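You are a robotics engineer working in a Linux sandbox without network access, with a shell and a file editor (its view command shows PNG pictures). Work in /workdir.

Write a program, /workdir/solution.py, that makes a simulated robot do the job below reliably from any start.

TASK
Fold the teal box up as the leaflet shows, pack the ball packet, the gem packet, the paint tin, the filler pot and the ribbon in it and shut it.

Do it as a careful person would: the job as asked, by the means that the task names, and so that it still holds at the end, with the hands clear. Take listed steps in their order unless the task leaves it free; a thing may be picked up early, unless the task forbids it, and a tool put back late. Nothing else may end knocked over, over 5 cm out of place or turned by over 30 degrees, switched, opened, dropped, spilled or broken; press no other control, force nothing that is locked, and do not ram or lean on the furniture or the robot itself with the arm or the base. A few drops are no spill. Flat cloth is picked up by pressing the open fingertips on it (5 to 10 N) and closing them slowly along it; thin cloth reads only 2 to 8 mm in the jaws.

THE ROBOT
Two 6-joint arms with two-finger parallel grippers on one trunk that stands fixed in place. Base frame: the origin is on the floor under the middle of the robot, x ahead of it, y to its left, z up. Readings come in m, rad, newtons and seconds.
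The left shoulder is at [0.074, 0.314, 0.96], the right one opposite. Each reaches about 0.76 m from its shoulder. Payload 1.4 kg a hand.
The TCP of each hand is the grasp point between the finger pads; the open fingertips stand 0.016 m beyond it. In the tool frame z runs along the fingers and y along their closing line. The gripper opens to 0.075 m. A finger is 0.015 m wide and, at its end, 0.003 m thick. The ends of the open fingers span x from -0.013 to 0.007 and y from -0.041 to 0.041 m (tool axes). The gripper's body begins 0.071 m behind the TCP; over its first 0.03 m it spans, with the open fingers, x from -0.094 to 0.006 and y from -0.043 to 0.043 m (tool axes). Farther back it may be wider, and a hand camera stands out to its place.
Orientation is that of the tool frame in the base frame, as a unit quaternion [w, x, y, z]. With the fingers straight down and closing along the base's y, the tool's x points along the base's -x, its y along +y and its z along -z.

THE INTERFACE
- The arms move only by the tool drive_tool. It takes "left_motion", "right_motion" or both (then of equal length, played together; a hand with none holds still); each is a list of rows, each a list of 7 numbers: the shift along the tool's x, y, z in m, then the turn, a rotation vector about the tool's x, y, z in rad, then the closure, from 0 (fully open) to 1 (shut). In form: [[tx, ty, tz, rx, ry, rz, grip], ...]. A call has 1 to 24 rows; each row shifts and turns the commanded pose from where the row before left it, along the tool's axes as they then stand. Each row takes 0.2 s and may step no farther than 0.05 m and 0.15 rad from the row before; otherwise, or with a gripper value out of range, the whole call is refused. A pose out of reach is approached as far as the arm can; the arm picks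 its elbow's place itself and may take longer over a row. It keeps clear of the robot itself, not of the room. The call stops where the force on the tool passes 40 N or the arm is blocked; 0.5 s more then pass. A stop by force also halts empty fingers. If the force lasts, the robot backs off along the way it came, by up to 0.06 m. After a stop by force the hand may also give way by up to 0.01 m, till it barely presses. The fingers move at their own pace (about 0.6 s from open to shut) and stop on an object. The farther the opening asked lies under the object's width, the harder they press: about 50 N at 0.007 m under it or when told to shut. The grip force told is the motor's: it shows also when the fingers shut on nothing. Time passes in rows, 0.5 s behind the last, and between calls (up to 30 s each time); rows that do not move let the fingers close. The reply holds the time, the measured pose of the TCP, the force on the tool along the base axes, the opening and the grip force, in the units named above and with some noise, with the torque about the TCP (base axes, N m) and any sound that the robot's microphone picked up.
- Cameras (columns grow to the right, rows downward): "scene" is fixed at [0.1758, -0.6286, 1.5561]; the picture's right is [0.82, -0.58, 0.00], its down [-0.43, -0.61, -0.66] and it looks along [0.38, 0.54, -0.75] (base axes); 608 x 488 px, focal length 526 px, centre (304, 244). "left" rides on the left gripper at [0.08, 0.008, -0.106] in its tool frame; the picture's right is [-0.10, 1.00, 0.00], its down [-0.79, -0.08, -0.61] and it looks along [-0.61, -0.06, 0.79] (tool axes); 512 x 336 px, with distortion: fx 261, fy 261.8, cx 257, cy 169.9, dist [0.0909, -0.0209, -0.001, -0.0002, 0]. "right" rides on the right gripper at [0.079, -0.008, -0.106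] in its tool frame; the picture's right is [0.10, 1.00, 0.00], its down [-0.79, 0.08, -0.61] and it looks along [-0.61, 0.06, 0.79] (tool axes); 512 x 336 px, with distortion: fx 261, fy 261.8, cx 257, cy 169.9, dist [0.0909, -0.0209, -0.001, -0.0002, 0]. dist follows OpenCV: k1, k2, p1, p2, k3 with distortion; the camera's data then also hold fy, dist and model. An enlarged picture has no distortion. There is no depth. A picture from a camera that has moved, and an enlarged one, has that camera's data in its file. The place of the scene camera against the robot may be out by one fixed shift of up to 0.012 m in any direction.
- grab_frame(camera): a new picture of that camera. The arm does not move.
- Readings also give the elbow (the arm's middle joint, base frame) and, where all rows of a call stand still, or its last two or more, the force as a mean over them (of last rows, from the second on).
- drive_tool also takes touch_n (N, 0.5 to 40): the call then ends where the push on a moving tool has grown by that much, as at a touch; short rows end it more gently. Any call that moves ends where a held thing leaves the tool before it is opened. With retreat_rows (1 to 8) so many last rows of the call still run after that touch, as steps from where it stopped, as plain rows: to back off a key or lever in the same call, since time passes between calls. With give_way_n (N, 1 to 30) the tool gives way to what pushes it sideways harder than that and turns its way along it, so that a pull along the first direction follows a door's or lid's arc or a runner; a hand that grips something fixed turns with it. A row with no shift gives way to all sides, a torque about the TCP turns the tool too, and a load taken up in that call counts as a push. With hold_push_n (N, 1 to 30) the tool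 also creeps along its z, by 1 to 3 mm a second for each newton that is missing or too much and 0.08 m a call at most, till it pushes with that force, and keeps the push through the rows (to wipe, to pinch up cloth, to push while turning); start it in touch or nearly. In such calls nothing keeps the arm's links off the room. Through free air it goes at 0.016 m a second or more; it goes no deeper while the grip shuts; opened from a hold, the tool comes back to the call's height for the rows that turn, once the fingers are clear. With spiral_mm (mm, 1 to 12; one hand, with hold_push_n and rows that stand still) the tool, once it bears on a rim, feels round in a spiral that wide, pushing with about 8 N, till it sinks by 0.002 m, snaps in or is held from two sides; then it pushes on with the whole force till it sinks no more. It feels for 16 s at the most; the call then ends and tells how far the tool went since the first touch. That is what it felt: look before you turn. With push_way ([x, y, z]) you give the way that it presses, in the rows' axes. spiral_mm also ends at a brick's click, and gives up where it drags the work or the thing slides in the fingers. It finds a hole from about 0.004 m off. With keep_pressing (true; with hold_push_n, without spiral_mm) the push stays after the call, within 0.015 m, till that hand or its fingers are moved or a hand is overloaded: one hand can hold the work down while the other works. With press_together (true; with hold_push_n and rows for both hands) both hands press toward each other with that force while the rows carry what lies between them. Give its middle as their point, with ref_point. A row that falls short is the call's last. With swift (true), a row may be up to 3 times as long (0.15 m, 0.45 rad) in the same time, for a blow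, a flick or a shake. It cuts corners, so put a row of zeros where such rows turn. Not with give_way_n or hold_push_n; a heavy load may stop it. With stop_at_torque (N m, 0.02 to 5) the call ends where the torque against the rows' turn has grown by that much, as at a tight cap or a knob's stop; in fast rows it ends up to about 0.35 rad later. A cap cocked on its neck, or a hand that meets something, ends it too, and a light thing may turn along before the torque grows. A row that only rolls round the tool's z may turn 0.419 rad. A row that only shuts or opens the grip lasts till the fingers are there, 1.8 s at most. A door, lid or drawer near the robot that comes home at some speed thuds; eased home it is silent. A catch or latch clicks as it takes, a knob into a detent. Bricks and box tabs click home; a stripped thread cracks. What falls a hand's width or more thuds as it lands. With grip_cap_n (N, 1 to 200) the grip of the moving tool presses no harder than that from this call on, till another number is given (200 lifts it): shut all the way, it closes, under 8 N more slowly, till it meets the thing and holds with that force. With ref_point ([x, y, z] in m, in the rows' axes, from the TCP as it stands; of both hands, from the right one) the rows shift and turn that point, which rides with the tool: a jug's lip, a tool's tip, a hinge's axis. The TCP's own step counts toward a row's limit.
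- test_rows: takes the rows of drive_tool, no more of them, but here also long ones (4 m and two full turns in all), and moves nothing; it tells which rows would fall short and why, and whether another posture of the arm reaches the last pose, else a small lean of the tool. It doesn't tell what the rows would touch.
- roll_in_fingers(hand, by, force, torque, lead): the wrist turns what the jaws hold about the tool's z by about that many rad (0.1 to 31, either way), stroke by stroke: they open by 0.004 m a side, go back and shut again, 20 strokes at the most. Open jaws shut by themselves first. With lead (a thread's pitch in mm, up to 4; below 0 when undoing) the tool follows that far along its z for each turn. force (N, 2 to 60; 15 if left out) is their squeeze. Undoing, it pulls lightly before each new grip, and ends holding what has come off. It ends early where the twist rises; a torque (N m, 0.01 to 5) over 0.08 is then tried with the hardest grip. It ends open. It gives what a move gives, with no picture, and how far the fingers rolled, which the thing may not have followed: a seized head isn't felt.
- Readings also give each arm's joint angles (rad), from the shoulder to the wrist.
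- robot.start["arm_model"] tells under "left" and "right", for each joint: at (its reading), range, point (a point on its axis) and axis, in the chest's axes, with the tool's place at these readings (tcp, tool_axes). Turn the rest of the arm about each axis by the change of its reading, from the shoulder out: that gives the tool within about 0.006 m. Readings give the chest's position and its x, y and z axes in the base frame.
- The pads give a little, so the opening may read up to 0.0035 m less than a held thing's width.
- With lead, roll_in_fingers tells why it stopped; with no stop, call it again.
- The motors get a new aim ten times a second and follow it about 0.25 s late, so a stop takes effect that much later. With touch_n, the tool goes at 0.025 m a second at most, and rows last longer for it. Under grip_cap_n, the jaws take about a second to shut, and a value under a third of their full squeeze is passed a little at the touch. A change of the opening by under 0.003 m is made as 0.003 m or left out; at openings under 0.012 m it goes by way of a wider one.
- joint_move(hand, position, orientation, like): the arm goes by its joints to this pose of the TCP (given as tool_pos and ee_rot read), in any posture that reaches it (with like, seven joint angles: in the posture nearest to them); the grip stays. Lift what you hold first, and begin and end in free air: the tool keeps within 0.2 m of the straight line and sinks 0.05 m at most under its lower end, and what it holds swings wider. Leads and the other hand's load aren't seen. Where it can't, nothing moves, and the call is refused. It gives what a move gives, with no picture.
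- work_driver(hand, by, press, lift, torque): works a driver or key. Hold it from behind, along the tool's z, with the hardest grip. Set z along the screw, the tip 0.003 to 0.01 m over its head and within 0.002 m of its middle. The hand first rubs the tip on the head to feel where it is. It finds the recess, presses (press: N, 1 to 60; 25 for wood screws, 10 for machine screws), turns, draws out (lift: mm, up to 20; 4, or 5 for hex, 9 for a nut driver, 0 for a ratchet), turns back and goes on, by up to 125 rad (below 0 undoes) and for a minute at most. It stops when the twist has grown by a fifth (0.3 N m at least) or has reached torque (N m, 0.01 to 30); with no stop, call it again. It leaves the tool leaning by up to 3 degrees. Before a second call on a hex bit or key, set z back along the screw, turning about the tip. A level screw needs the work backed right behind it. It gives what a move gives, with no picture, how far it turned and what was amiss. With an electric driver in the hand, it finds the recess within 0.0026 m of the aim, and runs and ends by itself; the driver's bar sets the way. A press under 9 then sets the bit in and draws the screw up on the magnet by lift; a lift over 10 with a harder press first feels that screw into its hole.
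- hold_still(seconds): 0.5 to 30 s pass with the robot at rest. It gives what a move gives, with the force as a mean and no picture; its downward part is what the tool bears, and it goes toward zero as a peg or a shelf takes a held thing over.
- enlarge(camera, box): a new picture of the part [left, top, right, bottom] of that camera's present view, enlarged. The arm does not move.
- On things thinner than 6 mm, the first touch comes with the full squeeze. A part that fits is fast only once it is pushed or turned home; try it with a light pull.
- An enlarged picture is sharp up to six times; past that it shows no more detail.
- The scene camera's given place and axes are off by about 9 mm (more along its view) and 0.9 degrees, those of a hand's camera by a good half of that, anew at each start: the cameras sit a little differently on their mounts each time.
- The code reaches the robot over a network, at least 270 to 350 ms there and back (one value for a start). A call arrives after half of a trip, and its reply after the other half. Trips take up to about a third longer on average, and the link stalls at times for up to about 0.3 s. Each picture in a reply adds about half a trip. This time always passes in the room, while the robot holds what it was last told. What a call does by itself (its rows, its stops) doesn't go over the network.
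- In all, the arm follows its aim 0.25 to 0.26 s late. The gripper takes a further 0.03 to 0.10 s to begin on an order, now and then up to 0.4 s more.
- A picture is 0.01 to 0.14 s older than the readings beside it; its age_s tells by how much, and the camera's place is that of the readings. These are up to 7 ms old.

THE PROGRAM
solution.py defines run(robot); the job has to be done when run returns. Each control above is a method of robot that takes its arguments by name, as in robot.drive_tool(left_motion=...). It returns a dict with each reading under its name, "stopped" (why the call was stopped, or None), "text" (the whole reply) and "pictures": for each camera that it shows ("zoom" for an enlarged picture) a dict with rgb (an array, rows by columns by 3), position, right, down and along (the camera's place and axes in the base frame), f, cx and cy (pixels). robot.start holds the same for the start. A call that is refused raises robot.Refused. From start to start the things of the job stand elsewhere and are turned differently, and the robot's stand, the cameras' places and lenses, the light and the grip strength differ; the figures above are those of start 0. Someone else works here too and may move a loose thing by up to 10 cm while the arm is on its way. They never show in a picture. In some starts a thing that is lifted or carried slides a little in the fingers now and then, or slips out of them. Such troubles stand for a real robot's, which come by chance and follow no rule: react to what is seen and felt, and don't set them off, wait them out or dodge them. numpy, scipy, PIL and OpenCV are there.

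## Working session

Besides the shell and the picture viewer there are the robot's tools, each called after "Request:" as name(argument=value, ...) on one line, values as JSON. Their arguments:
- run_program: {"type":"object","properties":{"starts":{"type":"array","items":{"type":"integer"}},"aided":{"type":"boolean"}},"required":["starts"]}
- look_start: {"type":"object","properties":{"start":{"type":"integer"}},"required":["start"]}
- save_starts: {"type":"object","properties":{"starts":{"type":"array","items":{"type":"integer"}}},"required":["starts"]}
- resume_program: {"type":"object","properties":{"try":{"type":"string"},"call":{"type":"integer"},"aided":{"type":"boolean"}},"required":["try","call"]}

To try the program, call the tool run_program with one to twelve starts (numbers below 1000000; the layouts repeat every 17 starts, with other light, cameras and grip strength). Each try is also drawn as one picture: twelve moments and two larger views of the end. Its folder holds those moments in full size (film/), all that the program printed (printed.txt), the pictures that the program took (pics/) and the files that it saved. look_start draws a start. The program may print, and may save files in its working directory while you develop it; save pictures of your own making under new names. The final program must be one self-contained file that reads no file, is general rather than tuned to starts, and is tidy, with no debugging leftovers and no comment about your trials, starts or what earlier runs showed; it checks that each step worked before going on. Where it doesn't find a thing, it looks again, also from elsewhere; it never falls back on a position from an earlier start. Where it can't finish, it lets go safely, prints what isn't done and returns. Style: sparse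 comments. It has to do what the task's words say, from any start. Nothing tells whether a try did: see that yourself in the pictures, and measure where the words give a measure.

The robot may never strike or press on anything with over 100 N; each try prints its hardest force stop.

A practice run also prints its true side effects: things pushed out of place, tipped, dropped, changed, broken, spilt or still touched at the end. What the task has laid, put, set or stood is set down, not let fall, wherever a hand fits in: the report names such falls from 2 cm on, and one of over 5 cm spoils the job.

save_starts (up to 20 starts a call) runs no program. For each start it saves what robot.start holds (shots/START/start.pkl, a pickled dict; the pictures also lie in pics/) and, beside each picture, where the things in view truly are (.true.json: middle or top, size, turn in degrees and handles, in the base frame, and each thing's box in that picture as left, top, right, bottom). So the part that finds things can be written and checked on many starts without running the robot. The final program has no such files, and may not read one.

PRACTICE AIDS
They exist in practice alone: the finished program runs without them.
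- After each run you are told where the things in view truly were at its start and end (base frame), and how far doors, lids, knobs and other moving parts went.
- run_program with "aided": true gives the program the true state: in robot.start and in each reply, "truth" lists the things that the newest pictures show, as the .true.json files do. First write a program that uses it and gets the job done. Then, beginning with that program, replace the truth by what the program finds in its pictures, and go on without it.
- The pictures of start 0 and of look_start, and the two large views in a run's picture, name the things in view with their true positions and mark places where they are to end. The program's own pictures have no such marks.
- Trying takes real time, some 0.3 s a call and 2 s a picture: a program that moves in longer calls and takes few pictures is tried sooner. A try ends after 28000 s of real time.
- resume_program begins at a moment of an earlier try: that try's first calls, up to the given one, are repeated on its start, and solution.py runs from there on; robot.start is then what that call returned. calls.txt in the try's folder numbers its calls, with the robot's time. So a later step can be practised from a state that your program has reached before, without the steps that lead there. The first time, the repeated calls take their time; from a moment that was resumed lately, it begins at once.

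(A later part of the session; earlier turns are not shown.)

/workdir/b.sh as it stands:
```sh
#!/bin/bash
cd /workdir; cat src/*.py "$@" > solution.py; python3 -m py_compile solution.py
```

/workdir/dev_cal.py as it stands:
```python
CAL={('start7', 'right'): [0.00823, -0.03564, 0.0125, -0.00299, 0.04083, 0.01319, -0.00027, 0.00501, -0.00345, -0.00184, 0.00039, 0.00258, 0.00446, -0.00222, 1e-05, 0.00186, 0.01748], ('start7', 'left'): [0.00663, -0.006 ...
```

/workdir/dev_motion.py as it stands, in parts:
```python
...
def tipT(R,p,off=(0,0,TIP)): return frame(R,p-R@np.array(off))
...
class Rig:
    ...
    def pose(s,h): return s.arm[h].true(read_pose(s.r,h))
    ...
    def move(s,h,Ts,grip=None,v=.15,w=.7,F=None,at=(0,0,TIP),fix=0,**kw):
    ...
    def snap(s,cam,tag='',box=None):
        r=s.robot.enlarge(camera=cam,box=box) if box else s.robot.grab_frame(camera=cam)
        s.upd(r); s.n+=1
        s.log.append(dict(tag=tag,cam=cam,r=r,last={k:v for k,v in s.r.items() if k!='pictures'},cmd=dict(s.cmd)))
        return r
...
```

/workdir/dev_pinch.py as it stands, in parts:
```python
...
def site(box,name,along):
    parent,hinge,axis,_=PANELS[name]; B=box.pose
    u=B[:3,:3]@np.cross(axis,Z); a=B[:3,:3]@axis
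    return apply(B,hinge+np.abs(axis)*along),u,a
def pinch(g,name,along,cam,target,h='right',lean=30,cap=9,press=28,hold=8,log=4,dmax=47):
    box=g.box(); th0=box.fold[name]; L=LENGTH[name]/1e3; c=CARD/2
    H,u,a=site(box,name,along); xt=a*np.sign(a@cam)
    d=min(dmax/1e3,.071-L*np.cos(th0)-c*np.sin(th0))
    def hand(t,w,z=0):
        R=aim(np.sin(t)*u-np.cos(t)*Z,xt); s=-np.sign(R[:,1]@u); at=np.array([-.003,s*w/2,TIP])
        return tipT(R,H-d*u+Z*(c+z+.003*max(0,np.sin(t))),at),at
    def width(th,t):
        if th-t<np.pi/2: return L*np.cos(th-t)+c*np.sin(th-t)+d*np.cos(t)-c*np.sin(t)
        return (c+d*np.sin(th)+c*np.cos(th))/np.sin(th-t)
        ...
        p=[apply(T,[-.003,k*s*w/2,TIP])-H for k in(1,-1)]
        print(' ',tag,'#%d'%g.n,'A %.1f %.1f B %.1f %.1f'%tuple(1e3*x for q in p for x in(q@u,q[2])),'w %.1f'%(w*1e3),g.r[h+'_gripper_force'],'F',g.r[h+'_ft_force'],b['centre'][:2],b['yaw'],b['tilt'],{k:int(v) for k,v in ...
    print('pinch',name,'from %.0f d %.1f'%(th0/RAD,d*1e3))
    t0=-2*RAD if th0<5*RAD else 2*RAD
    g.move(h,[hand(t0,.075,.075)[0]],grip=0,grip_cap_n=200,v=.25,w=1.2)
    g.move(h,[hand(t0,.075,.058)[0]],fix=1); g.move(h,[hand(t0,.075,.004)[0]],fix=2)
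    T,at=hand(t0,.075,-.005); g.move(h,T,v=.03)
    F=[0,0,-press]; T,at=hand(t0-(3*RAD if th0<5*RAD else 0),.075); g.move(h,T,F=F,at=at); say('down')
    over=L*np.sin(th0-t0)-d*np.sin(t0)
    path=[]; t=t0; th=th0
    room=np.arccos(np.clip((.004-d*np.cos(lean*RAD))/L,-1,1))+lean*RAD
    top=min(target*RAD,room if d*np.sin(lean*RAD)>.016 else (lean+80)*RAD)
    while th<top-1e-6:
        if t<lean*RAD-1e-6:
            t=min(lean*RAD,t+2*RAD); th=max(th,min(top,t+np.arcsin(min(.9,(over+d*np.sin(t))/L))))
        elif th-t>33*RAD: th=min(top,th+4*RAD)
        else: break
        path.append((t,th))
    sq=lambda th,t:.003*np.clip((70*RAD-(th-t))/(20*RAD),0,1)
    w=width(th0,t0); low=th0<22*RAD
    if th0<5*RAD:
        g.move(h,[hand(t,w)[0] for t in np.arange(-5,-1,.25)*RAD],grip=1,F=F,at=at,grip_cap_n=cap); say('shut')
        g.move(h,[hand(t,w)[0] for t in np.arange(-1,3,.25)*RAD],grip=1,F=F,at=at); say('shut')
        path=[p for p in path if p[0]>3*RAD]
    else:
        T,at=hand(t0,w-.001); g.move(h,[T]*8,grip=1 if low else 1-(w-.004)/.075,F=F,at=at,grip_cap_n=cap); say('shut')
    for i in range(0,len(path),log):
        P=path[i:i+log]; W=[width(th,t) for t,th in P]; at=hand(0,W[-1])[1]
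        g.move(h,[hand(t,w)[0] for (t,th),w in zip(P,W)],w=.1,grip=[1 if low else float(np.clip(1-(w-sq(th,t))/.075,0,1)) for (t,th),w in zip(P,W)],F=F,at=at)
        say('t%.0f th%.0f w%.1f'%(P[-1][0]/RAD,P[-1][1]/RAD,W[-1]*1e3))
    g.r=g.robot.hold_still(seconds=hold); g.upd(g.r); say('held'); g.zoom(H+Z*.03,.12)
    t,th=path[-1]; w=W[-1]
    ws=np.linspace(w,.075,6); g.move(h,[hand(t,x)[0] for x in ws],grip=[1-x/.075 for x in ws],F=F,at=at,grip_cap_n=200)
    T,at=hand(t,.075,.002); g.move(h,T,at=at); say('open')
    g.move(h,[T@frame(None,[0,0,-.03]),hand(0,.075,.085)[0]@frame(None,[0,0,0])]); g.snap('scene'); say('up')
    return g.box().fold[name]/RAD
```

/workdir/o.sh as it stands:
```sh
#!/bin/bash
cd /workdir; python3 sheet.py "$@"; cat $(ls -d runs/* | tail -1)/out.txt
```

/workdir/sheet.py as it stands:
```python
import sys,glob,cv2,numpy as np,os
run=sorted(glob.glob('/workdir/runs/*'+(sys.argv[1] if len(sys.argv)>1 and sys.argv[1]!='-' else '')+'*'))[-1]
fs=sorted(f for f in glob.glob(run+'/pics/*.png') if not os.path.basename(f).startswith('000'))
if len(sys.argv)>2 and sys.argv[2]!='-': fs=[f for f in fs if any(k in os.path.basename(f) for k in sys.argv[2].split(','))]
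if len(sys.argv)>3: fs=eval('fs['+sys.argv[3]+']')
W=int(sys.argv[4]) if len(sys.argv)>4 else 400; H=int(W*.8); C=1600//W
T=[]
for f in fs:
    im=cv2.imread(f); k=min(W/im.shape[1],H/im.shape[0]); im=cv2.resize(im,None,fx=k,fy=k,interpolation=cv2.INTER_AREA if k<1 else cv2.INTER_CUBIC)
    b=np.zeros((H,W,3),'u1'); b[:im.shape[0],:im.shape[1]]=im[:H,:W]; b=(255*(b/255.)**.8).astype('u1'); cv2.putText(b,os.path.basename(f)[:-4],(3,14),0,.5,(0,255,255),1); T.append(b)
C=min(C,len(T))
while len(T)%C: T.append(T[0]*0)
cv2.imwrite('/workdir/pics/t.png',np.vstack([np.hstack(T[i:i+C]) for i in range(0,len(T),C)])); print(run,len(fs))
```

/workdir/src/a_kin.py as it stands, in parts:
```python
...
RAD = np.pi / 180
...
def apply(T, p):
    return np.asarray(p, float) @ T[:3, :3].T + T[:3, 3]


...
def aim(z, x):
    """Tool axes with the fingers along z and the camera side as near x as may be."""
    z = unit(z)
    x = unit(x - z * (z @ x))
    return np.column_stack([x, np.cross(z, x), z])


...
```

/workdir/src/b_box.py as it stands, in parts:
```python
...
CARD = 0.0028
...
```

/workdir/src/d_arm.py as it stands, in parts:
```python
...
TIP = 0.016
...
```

```bash
cd /workdir && cat > exp.py <<'EOF'
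@quiet
def run(robot):
    g=Rig(robot); g.snap('scene'); h='right'
    box=g.box(); H,u,a=site(box,'near',0); xt=a*np.sign(a@-Y); c=CARD/2
    def hand(t,w,d,z=0):
        R=aim(np.sin(t*RAD)*u-np.cos(t*RAD)*Z,xt); s=-np.sign(R[:,1]@u); at=np.array([-.003,s*w/2e3,TIP])
        return tipT(R,H-d/1e3*u+Z*(c+z/1e3),at)
    s=-np.sign(hand(0,1,1)[:3,1]@u)
    def say(tag,pic=True):
        T=g.pose(h); w=g.r[h+'_gripper_width']; b=g.T['teal box']
        p=[apply(T,[-.003,k*s*w/2,TIP])-H for k in(1,-1)]
        print(' ',tag,'#%d'%g.n,'A %.1f %.1f B %.1f %.1f'%tuple(1e3*x for q in p for x in(q@u,q[2])),'w %.1f'%(w*1e3),g.r[h+'_gripper_force'],'F',g.r[h+'_ft_force'],b['centre'],b['yaw'],b['tilt'],{k:int(v) for k,v in g.seen.items() if abs(v)>.9})
        if pic: g.snap(h,tag,box=[170,100,350,200])
    g.move(h,hand(-2,75,10,60),grip=0,fix=1); g.move(h,hand(-2,75,10,4),fix=2); say('above')
    g.move(h,hand(-2,75,10,-5),v=.03); say('touch')
    for f in (10,25):
        g.move(h,hand(-2,75,10,0),F=[0,0,-f],at=[-.003,0,TIP]); say('F%d'%f)
    for w in (70,66,62,58,54,50):
        g.move(h,[hand(-2,w,10,0)]*3,grip=1-w/75,F=[0,0,-25],at=[-.003,0,TIP]); say('w%d'%w)
EOF
./b.sh dev_cal.py dev_start.py dev_motion.py dev_pinch.py exp.py
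```

```text
(no output)
```

Request:
resume_program(try="022_start7", call=1, aided=true)

```text
start 7: the program ran to its end; ended at 27 s after 25 calls; force stops 0; side effects: kit box is still touched; picture: runs/025_start7/film.png
truly, at the start (base frame, m): teal box middle [0.4, -0.177, 0.741], turned 173.0 degrees; ball packet middle [0.422, 0.274, 0.758], turned 70.0 degrees; teal box inside top [0.4, -0.179, 0.743], turned 173.0 degrees; gem packet middle [0.511, 0.283, 0.757], turned 70.0 degrees; paint tin middle [0.561, 0.179, 0.758], turned 70.0 degrees; filler pot middle [0.589, 0.254, 0.758], turned 70.0 degrees; ribbon middle [0.483, 0.208, 0.757], turned 70.0 degrees; teal box right front ear middle [0.306, -0.053, 0.741], turned to -0.0 degrees (shut 90.0, open 0.0); teal box right side middle [0.292, -0.165, 0.741], turned to -0.0 degrees (shut 90.0, open 0.0); teal box front wall middle [0.413, -0.065, 0.741], turned to -0.0 degrees (shut 90.0, open 0.0); teal box wall top middle [0.417, -0.035, 0.741], turned to -0.0 degrees (shut 90.0, open 0.0); teal box inner wall middle [0.42, -0.006, 0.741], turned to -0.0 degrees (shut 90.0, open 0.0); supplies board middle [0.486, 0.25, 0.758], turned 70.0 degrees; teal box right back ear middle [0.279, -0.276, 0.741], turned to 0.0 degrees (shut 90.0, open 0.0); teal box back wall middle [0.386, -0.29, 0.741], turned to -0.0 degrees (shut 90.0, open 0.0); teal box left front ear middle [0.52, -0.078, 0.741], turned to -0.0 degrees (shut 90.0, open 0.0)
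truly, at the end (base frame, m): teal box middle [0.4, -0.177, 0.741], turned 173.0 degrees; ball packet middle [0.422, 0.274, 0.758], turned 70.0 degrees; teal box inside top [0.4, -0.179, 0.743], turned 173.0 degrees; gem packet middle [0.511, 0.283, 0.757], turned 70.0 degrees; paint tin middle [0.561, 0.179, 0.758], turned 70.0 degrees; filler pot middle [0.589, 0.254, 0.758], turned 70.0 degrees; ribbon middle [0.483, 0.208, 0.757], turned 70.0 degrees; teal box right side middle [0.293, -0.164, 0.742], turned to 0.0 degrees (shut 90.0, open 0.0); teal box back wall middle [0.387, -0.29, 0.742], turned to 0.0 degrees (shut 90.0, open 0.0); teal box right back ear middle [0.28, -0.276, 0.742], turned to 0.0 degrees (shut 90.0, open 0.0); teal box front wall middle [0.413, -0.065, 0.742], turned to 0.0 degrees (shut 90.0, open 0.0); teal box right front ear middle [0.306, -0.053, 0.742], turned to 0.0 degrees (shut 90.0, open 0.0); teal box wall top middle [0.417, -0.035, 0.742], turned to -0.0 degrees (shut 90.0, open 0.0); teal box left side middle [0.508, -0.19, 0.742], turned to 0.0 degrees (shut 90.0, open 0.0); teal box inner wall middle [0.42, -0.006, 0.742], turned to -0.0 degrees (shut 90.0, open 0.0); teal box left back ear middle [0.494, -0.302, 0.742], turned to 0.0 degrees (shut 90.0, open 0.0)
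truly, parts that move: teal box right front ear turns from 90 (shut) to 0 (open) degrees: -0 at the start, -0 to -0 on the way, 0 at the end; teal box right side turns from 90 (shut) to 0 (open) degrees: -0 at the start, -0 to -0 on the way, 0 at the end; teal box front wall turns from 90 (shut) to 0 (open) degrees: -0 at the start, -0 to -0 on the way, 0 at the end; teal box wall top turns from 90 (shut) to 0 (open) degrees: -0 at the start, -0 to -0 on the way, -0 at the end; teal box inner wall turns from 90 (shut) to 0 (open) degrees: -0 at the start, -0 to -0 on the way, -0 at the end; teal box right back ear turns from 90 (shut) to 0 (open) degrees: 0 at the start, 0 to 0 on the way, 0 at the end; teal box back wall turns from 90 (shut) to 0 (open) degrees: -0 at the start, -0 to -0 on the way, 0 at the end; teal box left front ear turns from 90 (shut) to 0 (open) degrees: -0 at the start, -0 to -0 on the way, -0 at the end
```

```bash
cd /workdir && ./o.sh - zoom : 530
```

```text
/workdir/runs/025_start7 10
  above #6 A -10.0 4.3 B 65.0 1.5 w 75.0 0.0 F [0.4, -0.1, 0.0] [0.4, -0.177, 0.742] 173.0 0 {}
  touch #8 A -9.7 3.5 B 65.1 0.7 w 74.8 0.0 F [-2.4, -0.8, 5.4] [0.4, -0.177, 0.741] 173.0 0 {}
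  F10 #10 A -9.9 2.9 B 64.8 0.2 w 74.8 0.1 F [-0.1, 0.9, 10.8] [0.4, -0.177, 0.741] 173.0 0 {}
  F25 #12 A -9.9 1.4 B 64.6 -1.0 w 74.5 0.2 F [-3.2, 0.8, 25.8] [0.4, -0.177, 0.741] 173.0 0 {}
  w70 #14 A -4.9 0.1 B 64.3 -0.8 w 69.2 0.0 F [-0.6, 1.9, 24.0] [0.4, -0.177, 0.741] 173.0 0 {}
  w66 #16 A -2.4 -0.9 B 63.7 -0.9 w 66.1 0.1 F [1.8, 0.7, 23.6] [0.4, -0.177, 0.741] 173.0 0 {}
  w62 #18 A -1.9 -0.8 B 61.1 -1.0 w 63.0 4.2 F [0.5, 1.3, 23.7] [0.4, -0.177, 0.741] 173.0 0 {}
  w58 #20 A -0.9 -1.0 B 57.6 -1.1 w 58.5 3.2 F [1.7, 0.8, 22.9] [0.4, -0.177, 0.741] 173.0 0 {}
  w54 #22 A 0.6 -0.5 B 54.4 -0.7 w 53.8 1.4 F [2.7, 0.7, 23.4] [0.4, -0.177, 0.741] 173.0 0 {}
  w50 #24 A 1.5 -0.8 B 51.3 -0.9 w 49.8 0.1 F [2.5, 1.0, 22.8] [0.4, -0.177, 0.741] 173.0 0 {}
```

View /workdir/pics/t.png

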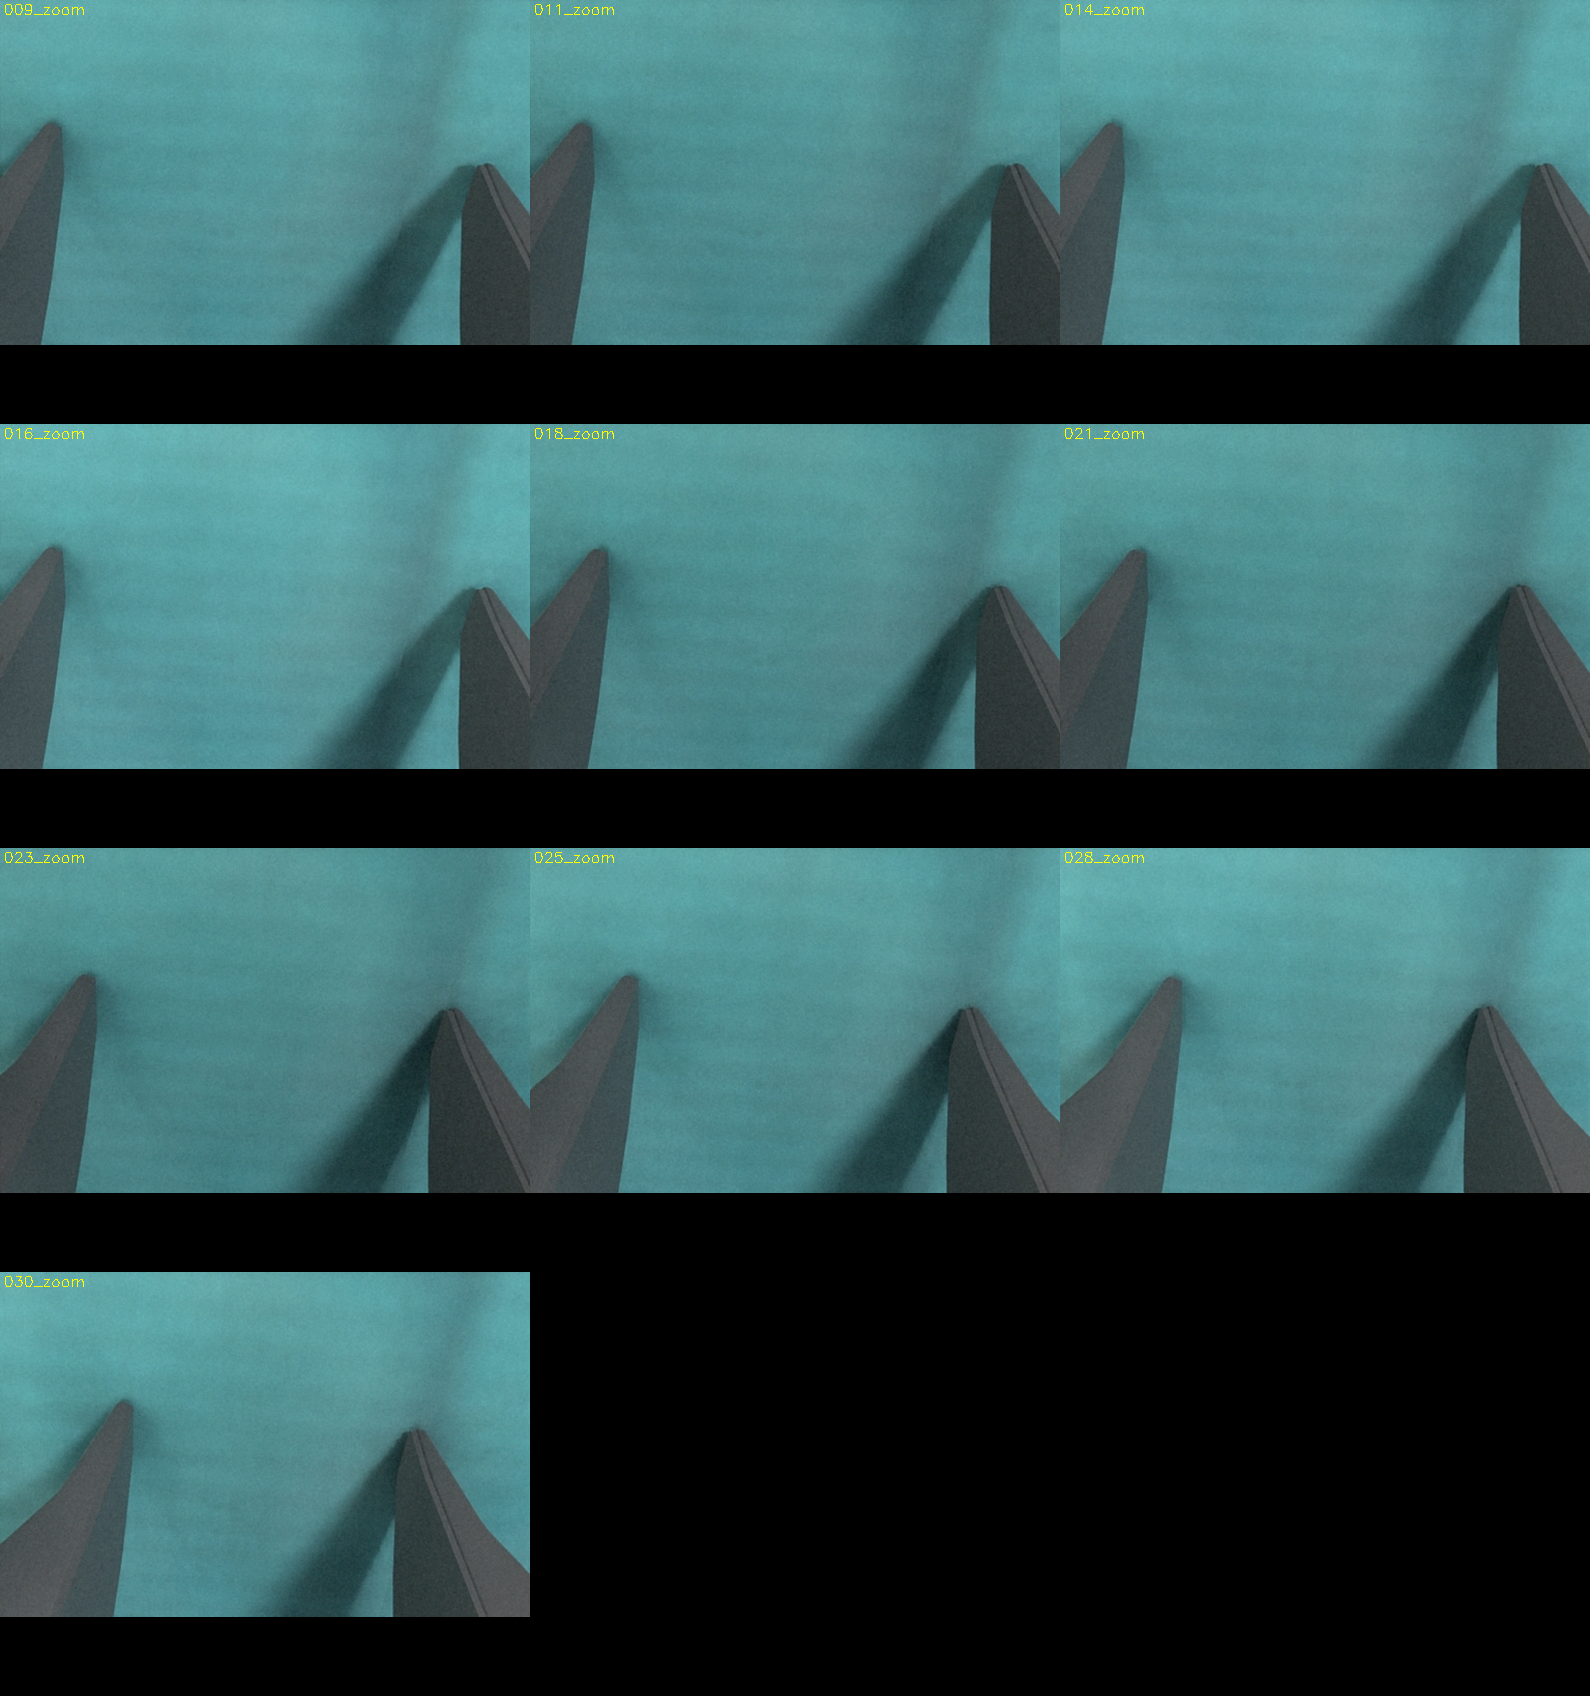

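```bash
cd /workdir && sed -i 's/u=B\[:3,:3\]@np.cross(axis,Z)/u=B[:3,:3]@np.cross(Z,axis)/' dev_pinch.py && cat > exp.py <<'EOF'
@quiet
def run(robot):
    g=Rig(robot); g.snap('scene')
    for i in range(4):
        if pinch(g,'near',0,-Y,155)>80: break
EOF
./b.sh dev_cal.py dev_start.py dev_motion.py dev_pinch.py exp.py
```

```text
(no output)
```

Request:
resume_program(try="022_start7", call=1, aided=true)

```text
start 7: the program ran to its end; ended at 174 s after 80 calls; force stops 1, the hardest at 40 N; side effects: none; picture: runs/026_start7/film.png
truly, at the start (base frame, m): teal box middle [0.4, -0.177, 0.741], turned 173.0 degrees; ball packet middle [0.422, 0.274, 0.758], turned 70.0 degrees; teal box inside top [0.4, -0.179, 0.743], turned 173.0 degrees; gem packet middle [0.511, 0.283, 0.757], turned 70.0 degrees; paint tin middle [0.561, 0.179, 0.758], turned 70.0 degrees; filler pot middle [0.589, 0.254, 0.758], turned 70.0 degrees; ribbon middle [0.483, 0.208, 0.757], turned 70.0 degrees; teal box right front ear middle [0.306, -0.053, 0.741], turned to -0.0 degrees (shut 90.0, open 0.0); teal box right side middle [0.292, -0.165, 0.741], turned to -0.0 degrees (shut 90.0, open 0.0); teal box front wall middle [0.413, -0.065, 0.741], turned to -0.0 degrees (shut 90.0, open 0.0); teal box wall top middle [0.417, -0.035, 0.741], turned to -0.0 degrees (shut 90.0, open 0.0); teal box inner wall middle [0.42, -0.006, 0.741], turned to -0.0 degrees (shut 90.0, open 0.0); supplies board middle [0.486, 0.25, 0.758], turned 70.0 degrees; teal box right back ear middle [0.279, -0.276, 0.741], turned to 0.0 degrees (shut 90.0, open 0.0); teal box back wall middle [0.386, -0.29, 0.741], turned to -0.0 degrees (shut 90.0, open 0.0); teal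 box left front ear middle [0.52, -0.078, 0.741], turned to -0.0 degrees (shut 90.0, open 0.0)
truly, at the end (base frame, m): teal box middle [0.41, -0.179, 0.742], turned 172.0 degrees; ball packet middle [0.422, 0.274, 0.758], turned 70.0 degrees; teal box inside top [0.41, -0.181, 0.743], turned 172.0 degrees; gem packet middle [0.511, 0.283, 0.757], turned 70.0 degrees; paint tin middle [0.561, 0.179, 0.758], turned 70.0 degrees; filler pot middle [0.589, 0.254, 0.758], turned 70.0 degrees; ribbon middle [0.483, 0.208, 0.757], turned 70.0 degrees; teal box right side middle [0.307, -0.165, 0.755], turned to 31.5 degrees (shut 90.0, open 0.0); teal box right back ear middle [0.292, -0.277, 0.755], turned to 0.0 degrees (shut 90.0, open 0.0); teal box right front ear middle [0.322, -0.054, 0.755], turned to 0.0 degrees (shut 90.0, open 0.0); teal box back wall middle [0.395, -0.292, 0.742], turned to -0.0 degrees (shut 90.0, open 0.0); teal box front wall middle [0.425, -0.067, 0.742], turned to 0.3 degrees (shut 90.0, open 0.0); teal box wall top middle [0.429, -0.038, 0.742], turned to -0.0 degrees (shut 90.0, open 0.0); teal box inner wall middle [0.433, -0.008, 0.742], turned to -0.0 degrees (shut 90.0, open 0.0); teal box left side middle [0.517, -0.194, 0.742], turned to 0.0 degrees (shut 90.0, open 0.0); teal box right lid wing middle [0.283, -0.389, 0.742], turned to 0.0 degrees (shut 90.0, open 0.0)
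truly, parts that move: teal box right front ear turns from 90 (shut) to 0 (open) degrees: -0 at the start, -0 to -0 on the way, 0 at the end; teal box right side turns from 90 (shut) to 0 (open) degrees: -0 at the start, -0 to 61 on the way, 31.5 at the end; teal box front wall turns from 90 (shut) to 0 (open) degrees: -0 at the start, -0 to 0.3 on the way, 0.3 at the end; teal box wall top turns from 90 (shut) to 0 (open) degrees: -0 at the start, -0 to -0 on the way, -0 at the end; teal box inner wall turns from 90 (shut) to 0 (open) degrees: -0 at the start, -0 to -0 on the way, -0 at the end; teal box right back ear turns from 90 (shut) to 0 (open) degrees: 0 at the start, 0 to 0 on the way, 0 at the end; teal box back wall turns from 90 (shut) to 0 (open) degrees: -0 at the start, -0 to 0.2 on the way, -0 at the end; teal box left front ear turns from 90 (shut) to 0 (open) degrees: -0 at the start, -0 to -0 on the way, -0 at the end
```

```bash
cd /workdir && ./o.sh
```

```text
/workdir/runs/026_start7 10
pinch near from -0 d 17.7
  down #9 A -12.2 -1.8 B 62.0 -4.1 w 74.2 0.1 F [8.6, -0.7, 28.6] [0.4, -0.177] 173.0 0 {}
  shut #10 A -10.1 -1.1 B 58.2 -1.5 w 68.3 12.3 F [-2.2, 1.0, 25.2] [0.397, -0.177] 173.0 0 {'near': 1}
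  shut #11 A -11.3 -0.9 B 56.4 3.3 w 67.8 10.6 F [-1.6, 0.1, 23.6] [0.397, -0.177] 173.0 0 {'near': 7}
  t10 th16 w70.3 #12 A -12.8 -0.6 B 53.4 11.4 w 67.2 7.5 F [-5.1, 1.3, 26.4] [0.397, -0.177] 173.0 0 {'near': 16}
  t18 th27 w69.3 #13 A -9.8 -0.5 B 28.2 11.1 w 39.8 0.1 F [-1.5, -1.3, 24.0] [0.397, -0.176] 174.0 0 {'near': 4}
  t26 th37 w67.9 #14 A -7.1 -1.3 B -7.1 -1.3 w 0.0 0.1 F [0.3, -1.9, 18.9] [0.395, -0.175] 174.0 0 {'near': 4}
  t30 th42 w67.0 #15 A -8.1 -1.3 B -8.1 -1.3 w 0.0 0.1 F [-0.7, -1.6, 19.1] [0.395, -0.175] 174.0 0 {'near': 4}
  held #15 A -8.0 -1.3 B -8.0 -1.3 w 0.0 0.1 F [-0.5, -0.2, 20.5] [0.394, -0.175] 174.0 0 {'near': 4}
  open #18 A -12.3 2.8 B 51.6 42.2 w 75.0 0.0 F [-3.4, 0.1, 1.3] [0.395, -0.175] 174.0 0 {'near': 4}
  up #20 A -19.7 83.9 B 55.3 84.6 w 75.0 0.1 F [2.5, 1.1, 0.6] [0.395, -0.175] 174.0 0 {'near': 4}
pinch near from 4 d 17.7
  down #27 A -11.7 -2.1 B 62.4 -4.4 w 74.2 0.0 F [5.9, 1.2, 27.8] [0.395, -0.175] 174.0 0 {'near': 4}
  shut #28 A -9.1 -1.4 B 58.7 -1.8 w 67.8 7.0 F [-3.0, 2.3, 25.5] [0.392, -0.175] 174.0 0 {'near': 6}
  shut #29 A -10.2 -1.2 B 57.5 2.7 w 67.8 5.7 F [-2.2, 2.4, 26.0] [0.392, -0.175] 174.0 0 {'near': 8}
  t10 th20 w69.9 #30 A -12.1 -0.9 B 53.8 10.7 w 66.9 8.9 F [-3.9, 0.4, 27.5] [0.392, -0.175] 174.0 0 {'near': 17}
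  t18 th31 w68.7 #31 A -13.5 -0.7 B 49.0 19.7 w 65.8 9.1 F [-4.0, 1.1, 25.4] [0.392, -0.175] 174.0 0 {'near': 28}
  t26 th42 w67.1 #32 A -14.9 -1.3 B 43.3 26.3 w 64.4 7.3 F [-2.9, 1.3, 26.1] [0.392, -0.175] 174.0 0 {'near': 37}
  t30 th47 w66.1 #33 A -15.8 -1.6 B 39.7 29.4 w 63.6 8.8 F [-3.4, 1.1, 25.6] [0.392, -0.175] 174.0 0 {'near': 43}
  held #33 A -15.7 -1.7 B 39.5 29.2 w 63.3 8.8 F [-2.9, 1.0, 26.3] [0.392, -0.175] 174.0 0 {'near': 43}
  open #36 A -13.9 3.1 B 50.5 41.1 w 74.8 0.0 F [-1.7, 1.2, -1.6] [0.392, -0.175] 174.0 0 {'near': 21}
  up #38 A -18.2 84.8 B 56.6 85.3 w 74.8 0.1 F [1.5, 0.2, -0.6] [0.392, -0.175] 174.0 0 {'near': 21}
pinch near from 21 d 20.9
  down #45 A -17.4 -1.7 B 57.0 1.8 w 74.5 0.0 F [-0.2, 1.2, 26.5] [0.392, -0.175] 174.0 0 {'near': 21}
  shut #46 A -15.6 -1.7 B 53.5 1.6 w 69.2 11.7 F [-1.0, 0.8, 27.3] [0.392, -0.175] 174.0 0 {'near': 21}
  t10 th33 w70.0 #47 A -16.7 -0.7 B 47.8 10.8 w 65.5 8.1 F [-0.7, 0.2, 27.3] [0.392, -0.175] 174.0 0 {'near': 32}
  t18 th44 w67.9 #48 A -14.5 -0.6 B 41.3 18.0 w 58.8 6.1 F [-1.5, 0.6, 25.7] [0.394, -0.175] 174.0 0 {'near': 41}
  t26 th55 w65.3 #49 A -11.3 -1.2 B 35.8 22.2 w 52.6 6.6 F [-1.6, 1.1, 25.2] [0.396, -0.175] 174.0 0 {'near': 48}
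  t30 th61 w63.8 #50 A -9.1 -1.5 B 33.5 23.9 w 49.6 6.3 F [-5.7, -0.5, 24.4] [0.397, -0.176] 173.0 0 {'near': 51}
  held #50 A -9.3 -1.5 B 33.3 23.9 w 49.6 6.4 F [-3.4, 1.4, 24.9] [0.397, -0.176] 173.0 0 {'near': 51}
  open #53 A -11.8 2.4 B 51.3 42.5 w 74.8 0.0 F [-3.9, -1.8, 0.3] [0.398, -0.176] 173.0 0 {'near': 26}
  up #55 A -20.6 82.5 B 54.2 83.8 w 74.8 0.1 F [4.3, 2.5, -1.2] [0.398, -0.176] 173.0 0 {'near': 26}
pinch near from 27 d 22.8
  down #63 A -19.0 -1.6 B 55.8 1.9 w 74.8 0.1 F [0.9, -0.5, 25.3] [0.398, -0.176] 173.0 0 {'near': 26}
  shut #64 A -19.1 -0.9 B 50.0 2.3 w 69.2 9.7 F [-0.2, -0.5, 24.4] [0.398, -0.176] 173.0 0 {'near': 27}
  t10 th39 w69.7 #65 A -20.4 -0.8 B 45.9 10.5 w 67.2 0.0 F [-2.4, 0.0, 23.9] [0.398, -0.176] 173.0 0 {'near': 38}
  t18 th51 w67.0 #66 A -20.9 -1.1 B 40.3 18.0 w 64.1 0.0 F [-3.4, 0.8, 24.8] [0.398, -0.176] 173.0 0 {'near': 49}
  t26 th62 w63.6 #67 A -20.1 -1.1 B 33.7 24.5 w 59.6 0.0 F [-3.8, 0.7, 23.8] [0.4, -0.177] 173.0 0 {'near': 55}
  t30 th76 w56.9 #68 A -19.9 -1.7 B 29.5 27.0 w 57.1 5.4 F [-2.6, -0.5, 24.6] [0.4, -0.177] 173.0 0 {'near': 61}
  ! stopped in row 4 (right hand): the force on the tool passed its limit at 40 N (the readings are from after the stop); the commanded pose is now the measured one
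  t30 th92 w45.1 #69 A -7.2 6.5 B 37.0 35.6 w 52.9 0.1 F [0.8, 0.7, 0.1] [0.406, -0.178] 173.0 0 {'near': 31}
  t30 th108 w31.2 #70 A -16.9 -2.6 B 10.6 14.2 w 32.2 0.0 F [-4.5, 0.2, 27.7] [0.406, -0.178] 173.0 0 {'near': 31}
  t30 th110 w29.7 #71 A -17.0 -2.4 B 6.8 11.8 w 27.7 0.0 F [-5.2, 0.1, 28.2] [0.406, -0.178] 173.0 0 {'near': 31}
  held #71 A -17.2 -2.4 B 6.6 11.8 w 27.7 0.2 F [-3.9, 0.4, 27.2] [0.407, -0.178] 173.0 0 {'near': 31}
  open #74 A -19.0 2.2 B 45.4 40.6 w 75.0 0.1 F [-3.4, -1.3, 1.8] [0.409, -0.179] 172.0 0 {'near': 31}
  up #76 A -31.7 79.2 B 43.2 76.3 w 75.0 0.0 F [3.9, 1.8, -0.9] [0.41, -0.179] 172.0 0 {'near': 31}
```

```bash
cd /workdir && python3 - <<'EOF'
s=open('dev_pinch.py').read()
a=s.index("    over=L*np.sin(th0-t0)"); b=s.index("    g.r=g.robot.hold_still")
s=s[:a]+'''    over=L*np.sin(th0-t0)-d*np.sin(t0)
    path=[]; t=t0; th=th0
    room=np.arccos(np.clip((.004-d*np.cos(lean*RAD))/L,-1,1))+lean*RAD
    top=min(target*RAD,room if d*np.sin(lean*RAD)>.014 else (lean+80)*RAD)
    while th<top-1e-6:
        if th-t>slide*RAD: th=min(top,th+3*RAD); t=min(lean*RAD,t+1*RAD)
        elif t<lean*RAD-1e-6:
            t=min(lean*RAD,t+1.5*RAD); th=max(th,min(top,t+np.arcsin(min(.9,(over+d*np.sin(t))/L))))
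        else: break
        path.append((t,th))
    sq=lambda th,t:.075 if th-t<40*RAD else .004*np.clip((80*RAD-(th-t))/(30*RAD),0,1)
    w=width(th0,t0); cap=9 if th0<12*RAD else cap
    if th0<5*RAD:
        g.move(h,[hand(t,w)[0] for t in np.arange(-5,-1,.25)*RAD],grip=1,F=F,at=at,grip_cap_n=cap); say('shut')
        g.move(h,[hand(t,w)[0] for t in np.arange(-1,3,.25)*RAD],grip=1,F=F,at=at); say('shut')
        path=[p for p in path if p[0]>3*RAD]
    else:
        T,at=hand(t0,w-.001); g.move(h,[T]*8,grip=float(min(1,1-(w-sq(th0,t0))/.075)),F=F,at=at,grip_cap_n=cap); say('shut')
    for i in range(0,len(path),log):
        P=path[i:i+log]; W=[width(th,t) for t,th in P]; at=hand(0,W[-1])[1]
        g.move(h,[hand(t,w)[0] for (t,th),w in zip(P,W)],w=.1,grip=[float(np.clip(1-(w-sq(th,t))/.075,0,1)) for (t,th),w in zip(P,W)],F=F,at=at)
        say('t%.0f th%.0f w%.1f'%(P[-1][0]/RAD,P[-1][1]/RAD,W[-1]*1e3))
        if g.r['stopped']: break
'''+s[b:]
s=s.replace("cap=9,press=28","cap=5,slide=52,press=25").replace("lean=30","lean=38").replace("log=4","log=5")
open('dev_pinch.py','w').write(s)
EOF
cat > exp.py <<'EOF'
@quiet
def run(robot):
    g=Rig(robot); g.snap('scene')
    for i in range(3):
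        if pinch(g,'near',0,-Y,155)>80: break
EOF
./b.sh dev_cal.py dev_start.py dev_motion.py dev_pinch.py exp.py
```

```text
(no output)
```

Request:
resume_program(try="026_start7", call=40, aided=true)

```text
start 7: the program ran to its end; ended at 214 s after 57 calls; force stops 2, the hardest at 40 N; side effects: none; picture: runs/027_start7/film.png
truly, at the start (base frame, m): teal box middle [0.4, -0.177, 0.741], turned 173.0 degrees; ball packet middle [0.422, 0.274, 0.758], turned 70.0 degrees; teal box inside top [0.4, -0.179, 0.743], turned 173.0 degrees; gem packet middle [0.511, 0.283, 0.757], turned 70.0 degrees; paint tin middle [0.561, 0.179, 0.758], turned 70.0 degrees; filler pot middle [0.589, 0.254, 0.758], turned 70.0 degrees; ribbon middle [0.483, 0.208, 0.757], turned 70.0 degrees; teal box right front ear middle [0.306, -0.053, 0.741], turned to -0.0 degrees (shut 90.0, open 0.0); teal box right side middle [0.292, -0.165, 0.741], turned to -0.0 degrees (shut 90.0, open 0.0); teal box front wall middle [0.413, -0.065, 0.741], turned to -0.0 degrees (shut 90.0, open 0.0); teal box wall top middle [0.417, -0.035, 0.741], turned to -0.0 degrees (shut 90.0, open 0.0); teal box inner wall middle [0.42, -0.006, 0.741], turned to -0.0 degrees (shut 90.0, open 0.0); supplies board middle [0.486, 0.25, 0.758], turned 70.0 degrees; teal box right back ear middle [0.279, -0.276, 0.741], turned to 0.0 degrees (shut 90.0, open 0.0); teal box back wall middle [0.386, -0.29, 0.741], turned to -0.0 degrees (shut 90.0, open 0.0); teal box left front ear middle [0.52, -0.078, 0.741], turned to -0.0 degrees (shut 90.0, open 0.0)
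truly, at the end (base frame, m): teal box middle [0.419, -0.179, 0.742], turned 171.0 degrees; ball packet middle [0.422, 0.274, 0.758], turned 70.0 degrees; teal box inside top [0.419, -0.181, 0.743], turned 171.0 degrees; gem packet middle [0.511, 0.283, 0.757], turned 70.0 degrees; paint tin middle [0.561, 0.179, 0.758], turned 70.0 degrees; filler pot middle [0.589, 0.254, 0.758], turned 70.0 degrees; ribbon middle [0.483, 0.208, 0.757], turned 70.0 degrees; teal box right side middle [0.316, -0.163, 0.755], turned to 31.7 degrees (shut 90.0, open 0.0); teal box right back ear middle [0.299, -0.275, 0.755], turned to 0.0 degrees (shut 90.0, open 0.0); teal box right front ear middle [0.333, -0.052, 0.755], turned to 0.0 degrees (shut 90.0, open 0.0); teal box back wall middle [0.402, -0.291, 0.742], turned to -0.0 degrees (shut 90.0, open 0.0); teal box front wall middle [0.436, -0.067, 0.742], turned to 0.2 degrees (shut 90.0, open 0.0); teal box wall top middle [0.441, -0.038, 0.742], turned to -0.0 degrees (shut 90.0, open 0.0); teal box inner wall middle [0.445, -0.009, 0.742], turned to -0.0 degrees (shut 90.0, open 0.0); teal box right lid wing middle [0.289, -0.387, 0.742], turned to 0.0 degrees (shut 90.0, open 0.0); teal box left side middle [0.526, -0.195, 0.742], turned to 0.1 degrees (shut 90.0, open 0.0)
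truly, parts that move: teal box right front ear turns from 90 (shut) to 0 (open) degrees: -0 at the start, -0 to -0 on the way, 0 at the end; teal box right side turns from 90 (shut) to 0 (open) degrees: -0 at the start, -0 to 58.7 on the way, 31.7 at the end; teal box front wall turns from 90 (shut) to 0 (open) degrees: -0 at the start, -0 to 0.2 on the way, 0.2 at the end; teal box wall top turns from 90 (shut) to 0 (open) degrees: -0 at the start, -0 to -0 on the way, -0 at the end; teal box inner wall turns from 90 (shut) to 0 (open) degrees: -0 at the start, -0 to -0 on the way, -0 at the end; teal box right back ear turns from 90 (shut) to 0 (open) degrees: 0 at the start, 0 to 0 on the way, 0 at the end; teal box back wall turns from 90 (shut) to 0 (open) degrees: -0 at the start, -0 to 0.1 on the way, -0 at the end; teal box left front ear turns from 90 (shut) to 0 (open) degrees: -0 at the start, -0 to -0 on the way, -0 at the end
```

```bash
cd /workdir && ./o.sh
```

```text
/workdir/runs/027_start7 7
pinch near from 21 d 20.9
  down #9 A -18.4 -0.7 B 56.0 2.8 w 74.5 0.1 F [-1.0, 1.0, 23.7] [0.392, -0.175] 174.0 0 {'near': 21}
  shut #10 A -18.1 -0.6 B 51.5 2.5 w 69.7 7.9 F [-2.1, 1.2, 24.5] [0.392, -0.175] 174.0 0 {'near': 21}
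  t10 th32 w70.1 #11 A -17.4 -0.4 B 47.8 10.5 w 66.1 6.6 F [-1.8, 0.8, 22.3] [0.392, -0.175] 174.0 0 {'near': 31}
  ! stopped in row 10 (right hand): the force on the tool passed its limit at 40 N (the readings are from after the stop); the commanded pose is now the measured one
  t17 th43 w68.2 #12 A -11.3 2.8 B 43.6 20.6 w 57.7 0.2 F [-1.0, 0.6, 1.1] [0.397, -0.176] 173.0 0 {'near': 21}
  held #12 A -12.3 2.0 B 42.7 19.6 w 57.7 0.1 F [-0.5, 0.8, 0.6] [0.399, -0.176] 173.0 0 {'near': 21}
  open #15 A -16.9 2.7 B 41.4 49.9 w 75.0 0.1 F [-1.7, 0.5, -0.8] [0.399, -0.176] 173.0 0 {'near': 21}
  up #17 A -24.4 82.4 B 50.6 82.2 w 75.0 0.0 F [3.3, 1.6, 0.3] [0.399, -0.176] 173.0 0 {'near': 21}
pinch near from 22 d 21.0
  down #25 A -19.3 -0.8 B 55.6 2.8 w 75.0 0.1 F [-0.7, 0.8, 22.7] [0.399, -0.176] 173.0 0 {'near': 21}
  shut #26 A -18.6 -0.8 B 51.6 2.3 w 70.3 8.8 F [-1.2, 0.3, 23.4] [0.399, -0.176] 173.0 0 {'near': 21}
  t10 th32 w70.1 #27 A -17.3 -0.5 B 48.4 10.6 w 66.6 8.0 F [-2.4, 0.9, 23.1] [0.399, -0.176] 173.0 0 {'near': 32}
  t17 th43 w68.1 #28 A -16.4 -0.4 B 43.4 18.5 w 62.7 5.0 F [-2.8, 0.0, 21.0] [0.399, -0.176] 173.0 0 {'near': 42}
  t24 th54 w65.7 #29 A -11.2 -0.9 B 36.9 21.3 w 52.9 4.5 F [-3.4, 1.3, 20.7] [0.404, -0.177] 173.0 0 {'near': 43}
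  ! stopped in row 7 (right hand): the force on the tool passed its limit at 40 N (the readings are from after the stop); the commanded pose is now the measured one
  t32 th64 w62.9 #30 A -3.9 4.8 B 38.1 29.4 w 48.7 0.1 F [0.6, 0.8, 0.5] [0.407, -0.177] 173.0 0 {'near': 22}
  held #30 A -8.3 2.2 B 34.0 25.8 w 48.4 0.1 F [0.3, -0.2, 0.6] [0.407, -0.177] 173.0 0 {'near': 22}
  open #33 A -14.8 2.5 B 42.8 49.7 w 74.5 0.0 F [1.5, 0.4, -1.2] [0.408, -0.178] 172.0 0 {'near': 22}
  up #35 A -25.2 79.2 B 49.3 77.8 w 74.5 0.0 F [3.8, 2.4, -0.7] [0.409, -0.178] 172.0 0 {'near': 22}
pinch near from 23 d 21.3
  down #43 A -20.5 -0.5 B 53.9 2.8 w 74.5 0.1 F [-1.2, 0.0, 20.4] [0.409, -0.178] 172.0 0 {'near': 22}
  shut #44 A -19.6 -0.7 B 51.0 2.5 w 70.6 8.8 F [0.5, 0.6, 22.1] [0.409, -0.178] 172.0 0 {'near': 22}
  t10 th33 w70.1 #45 A -18.1 -0.1 B 47.9 11.2 w 66.9 6.8 F [-1.5, 0.2, 20.4] [0.409, -0.178] 172.0 0 {'near': 32}
  t17 th44 w68.0 #46 A -15.0 -0.3 B 41.9 17.4 w 59.6 6.4 F [-0.8, 1.3, 20.0] [0.411, -0.178] 172.0 0 {'near': 41}
  t24 th55 w65.5 #47 A -13.1 -0.6 B 37.1 22.8 w 55.4 2.6 F [-4.2, 0.3, 17.2] [0.412, -0.178] 172.0 0 {'near': 48}
  t32 th65 w62.6 #48 A -10.6 -1.0 B 30.3 25.4 w 48.7 4.7 F [-5.1, 0.4, 16.5] [0.417, -0.179] 172.0 0 {'near': 51}
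  t38 th74 w59.9 #49 A -11.5 -2.0 B 26.4 28.1 w 48.4 3.5 F [-8.6, -2.6, 19.2] [0.417, -0.179] 172.0 0 {'near': 57}
  held #49 A -9.9 0.5 B 25.2 28.9 w 45.1 5.8 F [-4.3, -0.5, 17.8] [0.417, -0.179] 172.0 0 {'near': 58}
  open #52 A -19.7 12.8 B 39.1 59.4 w 75.0 0.1 F [4.1, 1.7, -2.0] [0.419, -0.179] 171.0 0 {'near': 31}
  up #54 A -19.4 87.7 B 55.6 88.2 w 75.0 0.1 F [0.4, 0.2, -1.1] [0.419, -0.179] 171.0 0 {'near': 31}
```

```bash
cd /workdir && python3 - <<'EOF'
s=open('dev_pinch.py').read()
s=s.replace("sq=lambda th,t:.075 if th-t<40*RAD else .004*np.clip((80*RAD-(th-t))/(30*RAD),0,1)","sq=lambda th,t:.075 if th0<14*RAD else -.0005")
s=s.replace("cap=9 if th0<12*RAD else cap","cap=8")
s=s.replace("""        T,at=hand(t0,w-.001); g.move(h,[T]*8,grip=float(min(1,1-(w-sq(th0,t0))/.075)),F=F,at=at,grip_cap_n=cap); say('shut')""",
"""        T,at=hand(t0,w-.001); g.move(h,[T]*8,grip=float(min(1,1-(w-sq(th0,t0)-.001)/.075)),F=F,at=at,grip_cap_n=cap if th0<14*RAD else 200); say('shut')""")
open('dev_pinch.py','w').write(s)
EOF
./b.sh dev_cal.py dev_start.py dev_motion.py dev_pinch.py exp.py
```

```text
(no output)
```

Request:
resume_program(try="026_start7", call=40, aided=true)

```text
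start 7: the program ran to its end; ended at 218 s after 59 calls; force stops 0; side effects: none; picture: runs/028_start7/film.png
truly, at the start (base frame, m): teal box middle [0.4, -0.177, 0.741], turned 173.0 degrees; ball packet middle [0.422, 0.274, 0.758], turned 70.0 degrees; teal box inside top [0.4, -0.179, 0.743], turned 173.0 degrees; gem packet middle [0.511, 0.283, 0.757], turned 70.0 degrees; paint tin middle [0.561, 0.179, 0.758], turned 70.0 degrees; filler pot middle [0.589, 0.254, 0.758], turned 70.0 degrees; ribbon middle [0.483, 0.208, 0.757], turned 70.0 degrees; teal box right front ear middle [0.306, -0.053, 0.741], turned to -0.0 degrees (shut 90.0, open 0.0); teal box right side middle [0.292, -0.165, 0.741], turned to -0.0 degrees (shut 90.0, open 0.0); teal box front wall middle [0.413, -0.065, 0.741], turned to -0.0 degrees (shut 90.0, open 0.0); teal box wall top middle [0.417, -0.035, 0.741], turned to -0.0 degrees (shut 90.0, open 0.0); teal box inner wall middle [0.42, -0.006, 0.741], turned to -0.0 degrees (shut 90.0, open 0.0); supplies board middle [0.486, 0.25, 0.758], turned 70.0 degrees; teal box right back ear middle [0.279, -0.276, 0.741], turned to 0.0 degrees (shut 90.0, open 0.0); teal box back wall middle [0.386, -0.29, 0.741], turned to -0.0 degrees (shut 90.0, open 0.0); teal box left front ear middle [0.52, -0.078, 0.741], turned to -0.0 degrees (shut 90.0, open 0.0)
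truly, at the end (base frame, m): teal box middle [0.396, -0.176, 0.742], turned 174.0 degrees; ball packet middle [0.422, 0.274, 0.758], turned 70.0 degrees; teal box inside top [0.396, -0.178, 0.743], turned 174.0 degrees; gem packet middle [0.511, 0.283, 0.757], turned 70.0 degrees; paint tin middle [0.561, 0.179, 0.758], turned 70.0 degrees; filler pot middle [0.589, 0.254, 0.758], turned 70.0 degrees; ribbon middle [0.483, 0.208, 0.757], turned 70.0 degrees; teal box right side middle [0.295, -0.165, 0.759], turned to 40.8 degrees (shut 90.0, open 0.0); teal box right back ear middle [0.283, -0.276, 0.759], turned to 0.0 degrees (shut 90.0, open 0.0); teal box right front ear middle [0.308, -0.053, 0.759], turned to 0.0 degrees (shut 90.0, open 0.0); teal box back wall middle [0.384, -0.288, 0.742], turned to 0.0 degrees (shut 90.0, open 0.0); teal box front wall middle [0.409, -0.063, 0.742], turned to 0.1 degrees (shut 90.0, open 0.0); teal box wall top middle [0.412, -0.034, 0.742], turned to -0.0 degrees (shut 90.0, open 0.0); teal box inner wall middle [0.415, -0.004, 0.742], turned to -0.0 degrees (shut 90.0, open 0.0); teal box left side middle [0.504, -0.188, 0.742], turned to 0.1 degrees (shut 90.0, open 0.0); teal box right lid wing middle [0.274, -0.388, 0.742], turned to 0.0 degrees (shut 90.0, open 0.0)
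truly, parts that move: teal box right front ear turns from 90 (shut) to 0 (open) degrees: -0 at the start, -0 to -0 on the way, 0 at the end; teal box right side turns from 90 (shut) to 0 (open) degrees: -0 at the start, -0 to 72 on the way, 40.8 at the end; teal box front wall turns from 90 (shut) to 0 (open) degrees: -0 at the start, -0 to 0.1 on the way, 0.1 at the end; teal box wall top turns from 90 (shut) to 0 (open) degrees: -0 at the start, -0 to -0 on the way, -0 at the end; teal box inner wall turns from 90 (shut) to 0 (open) degrees: -0 at the start, -0 to -0 on the way, -0 at the end; teal box right back ear turns from 90 (shut) to 0 (open) degrees: 0 at the start, 0 to 0 on the way, 0 at the end; teal box back wall turns from 90 (shut) to 0 (open) degrees: -0 at the start, -0 to 0.1 on the way, 0 at the end; teal box left front ear turns from 90 (shut) to 0 (open) degrees: -0 at the start, -0 to -0 on the way, -0 at the end
```

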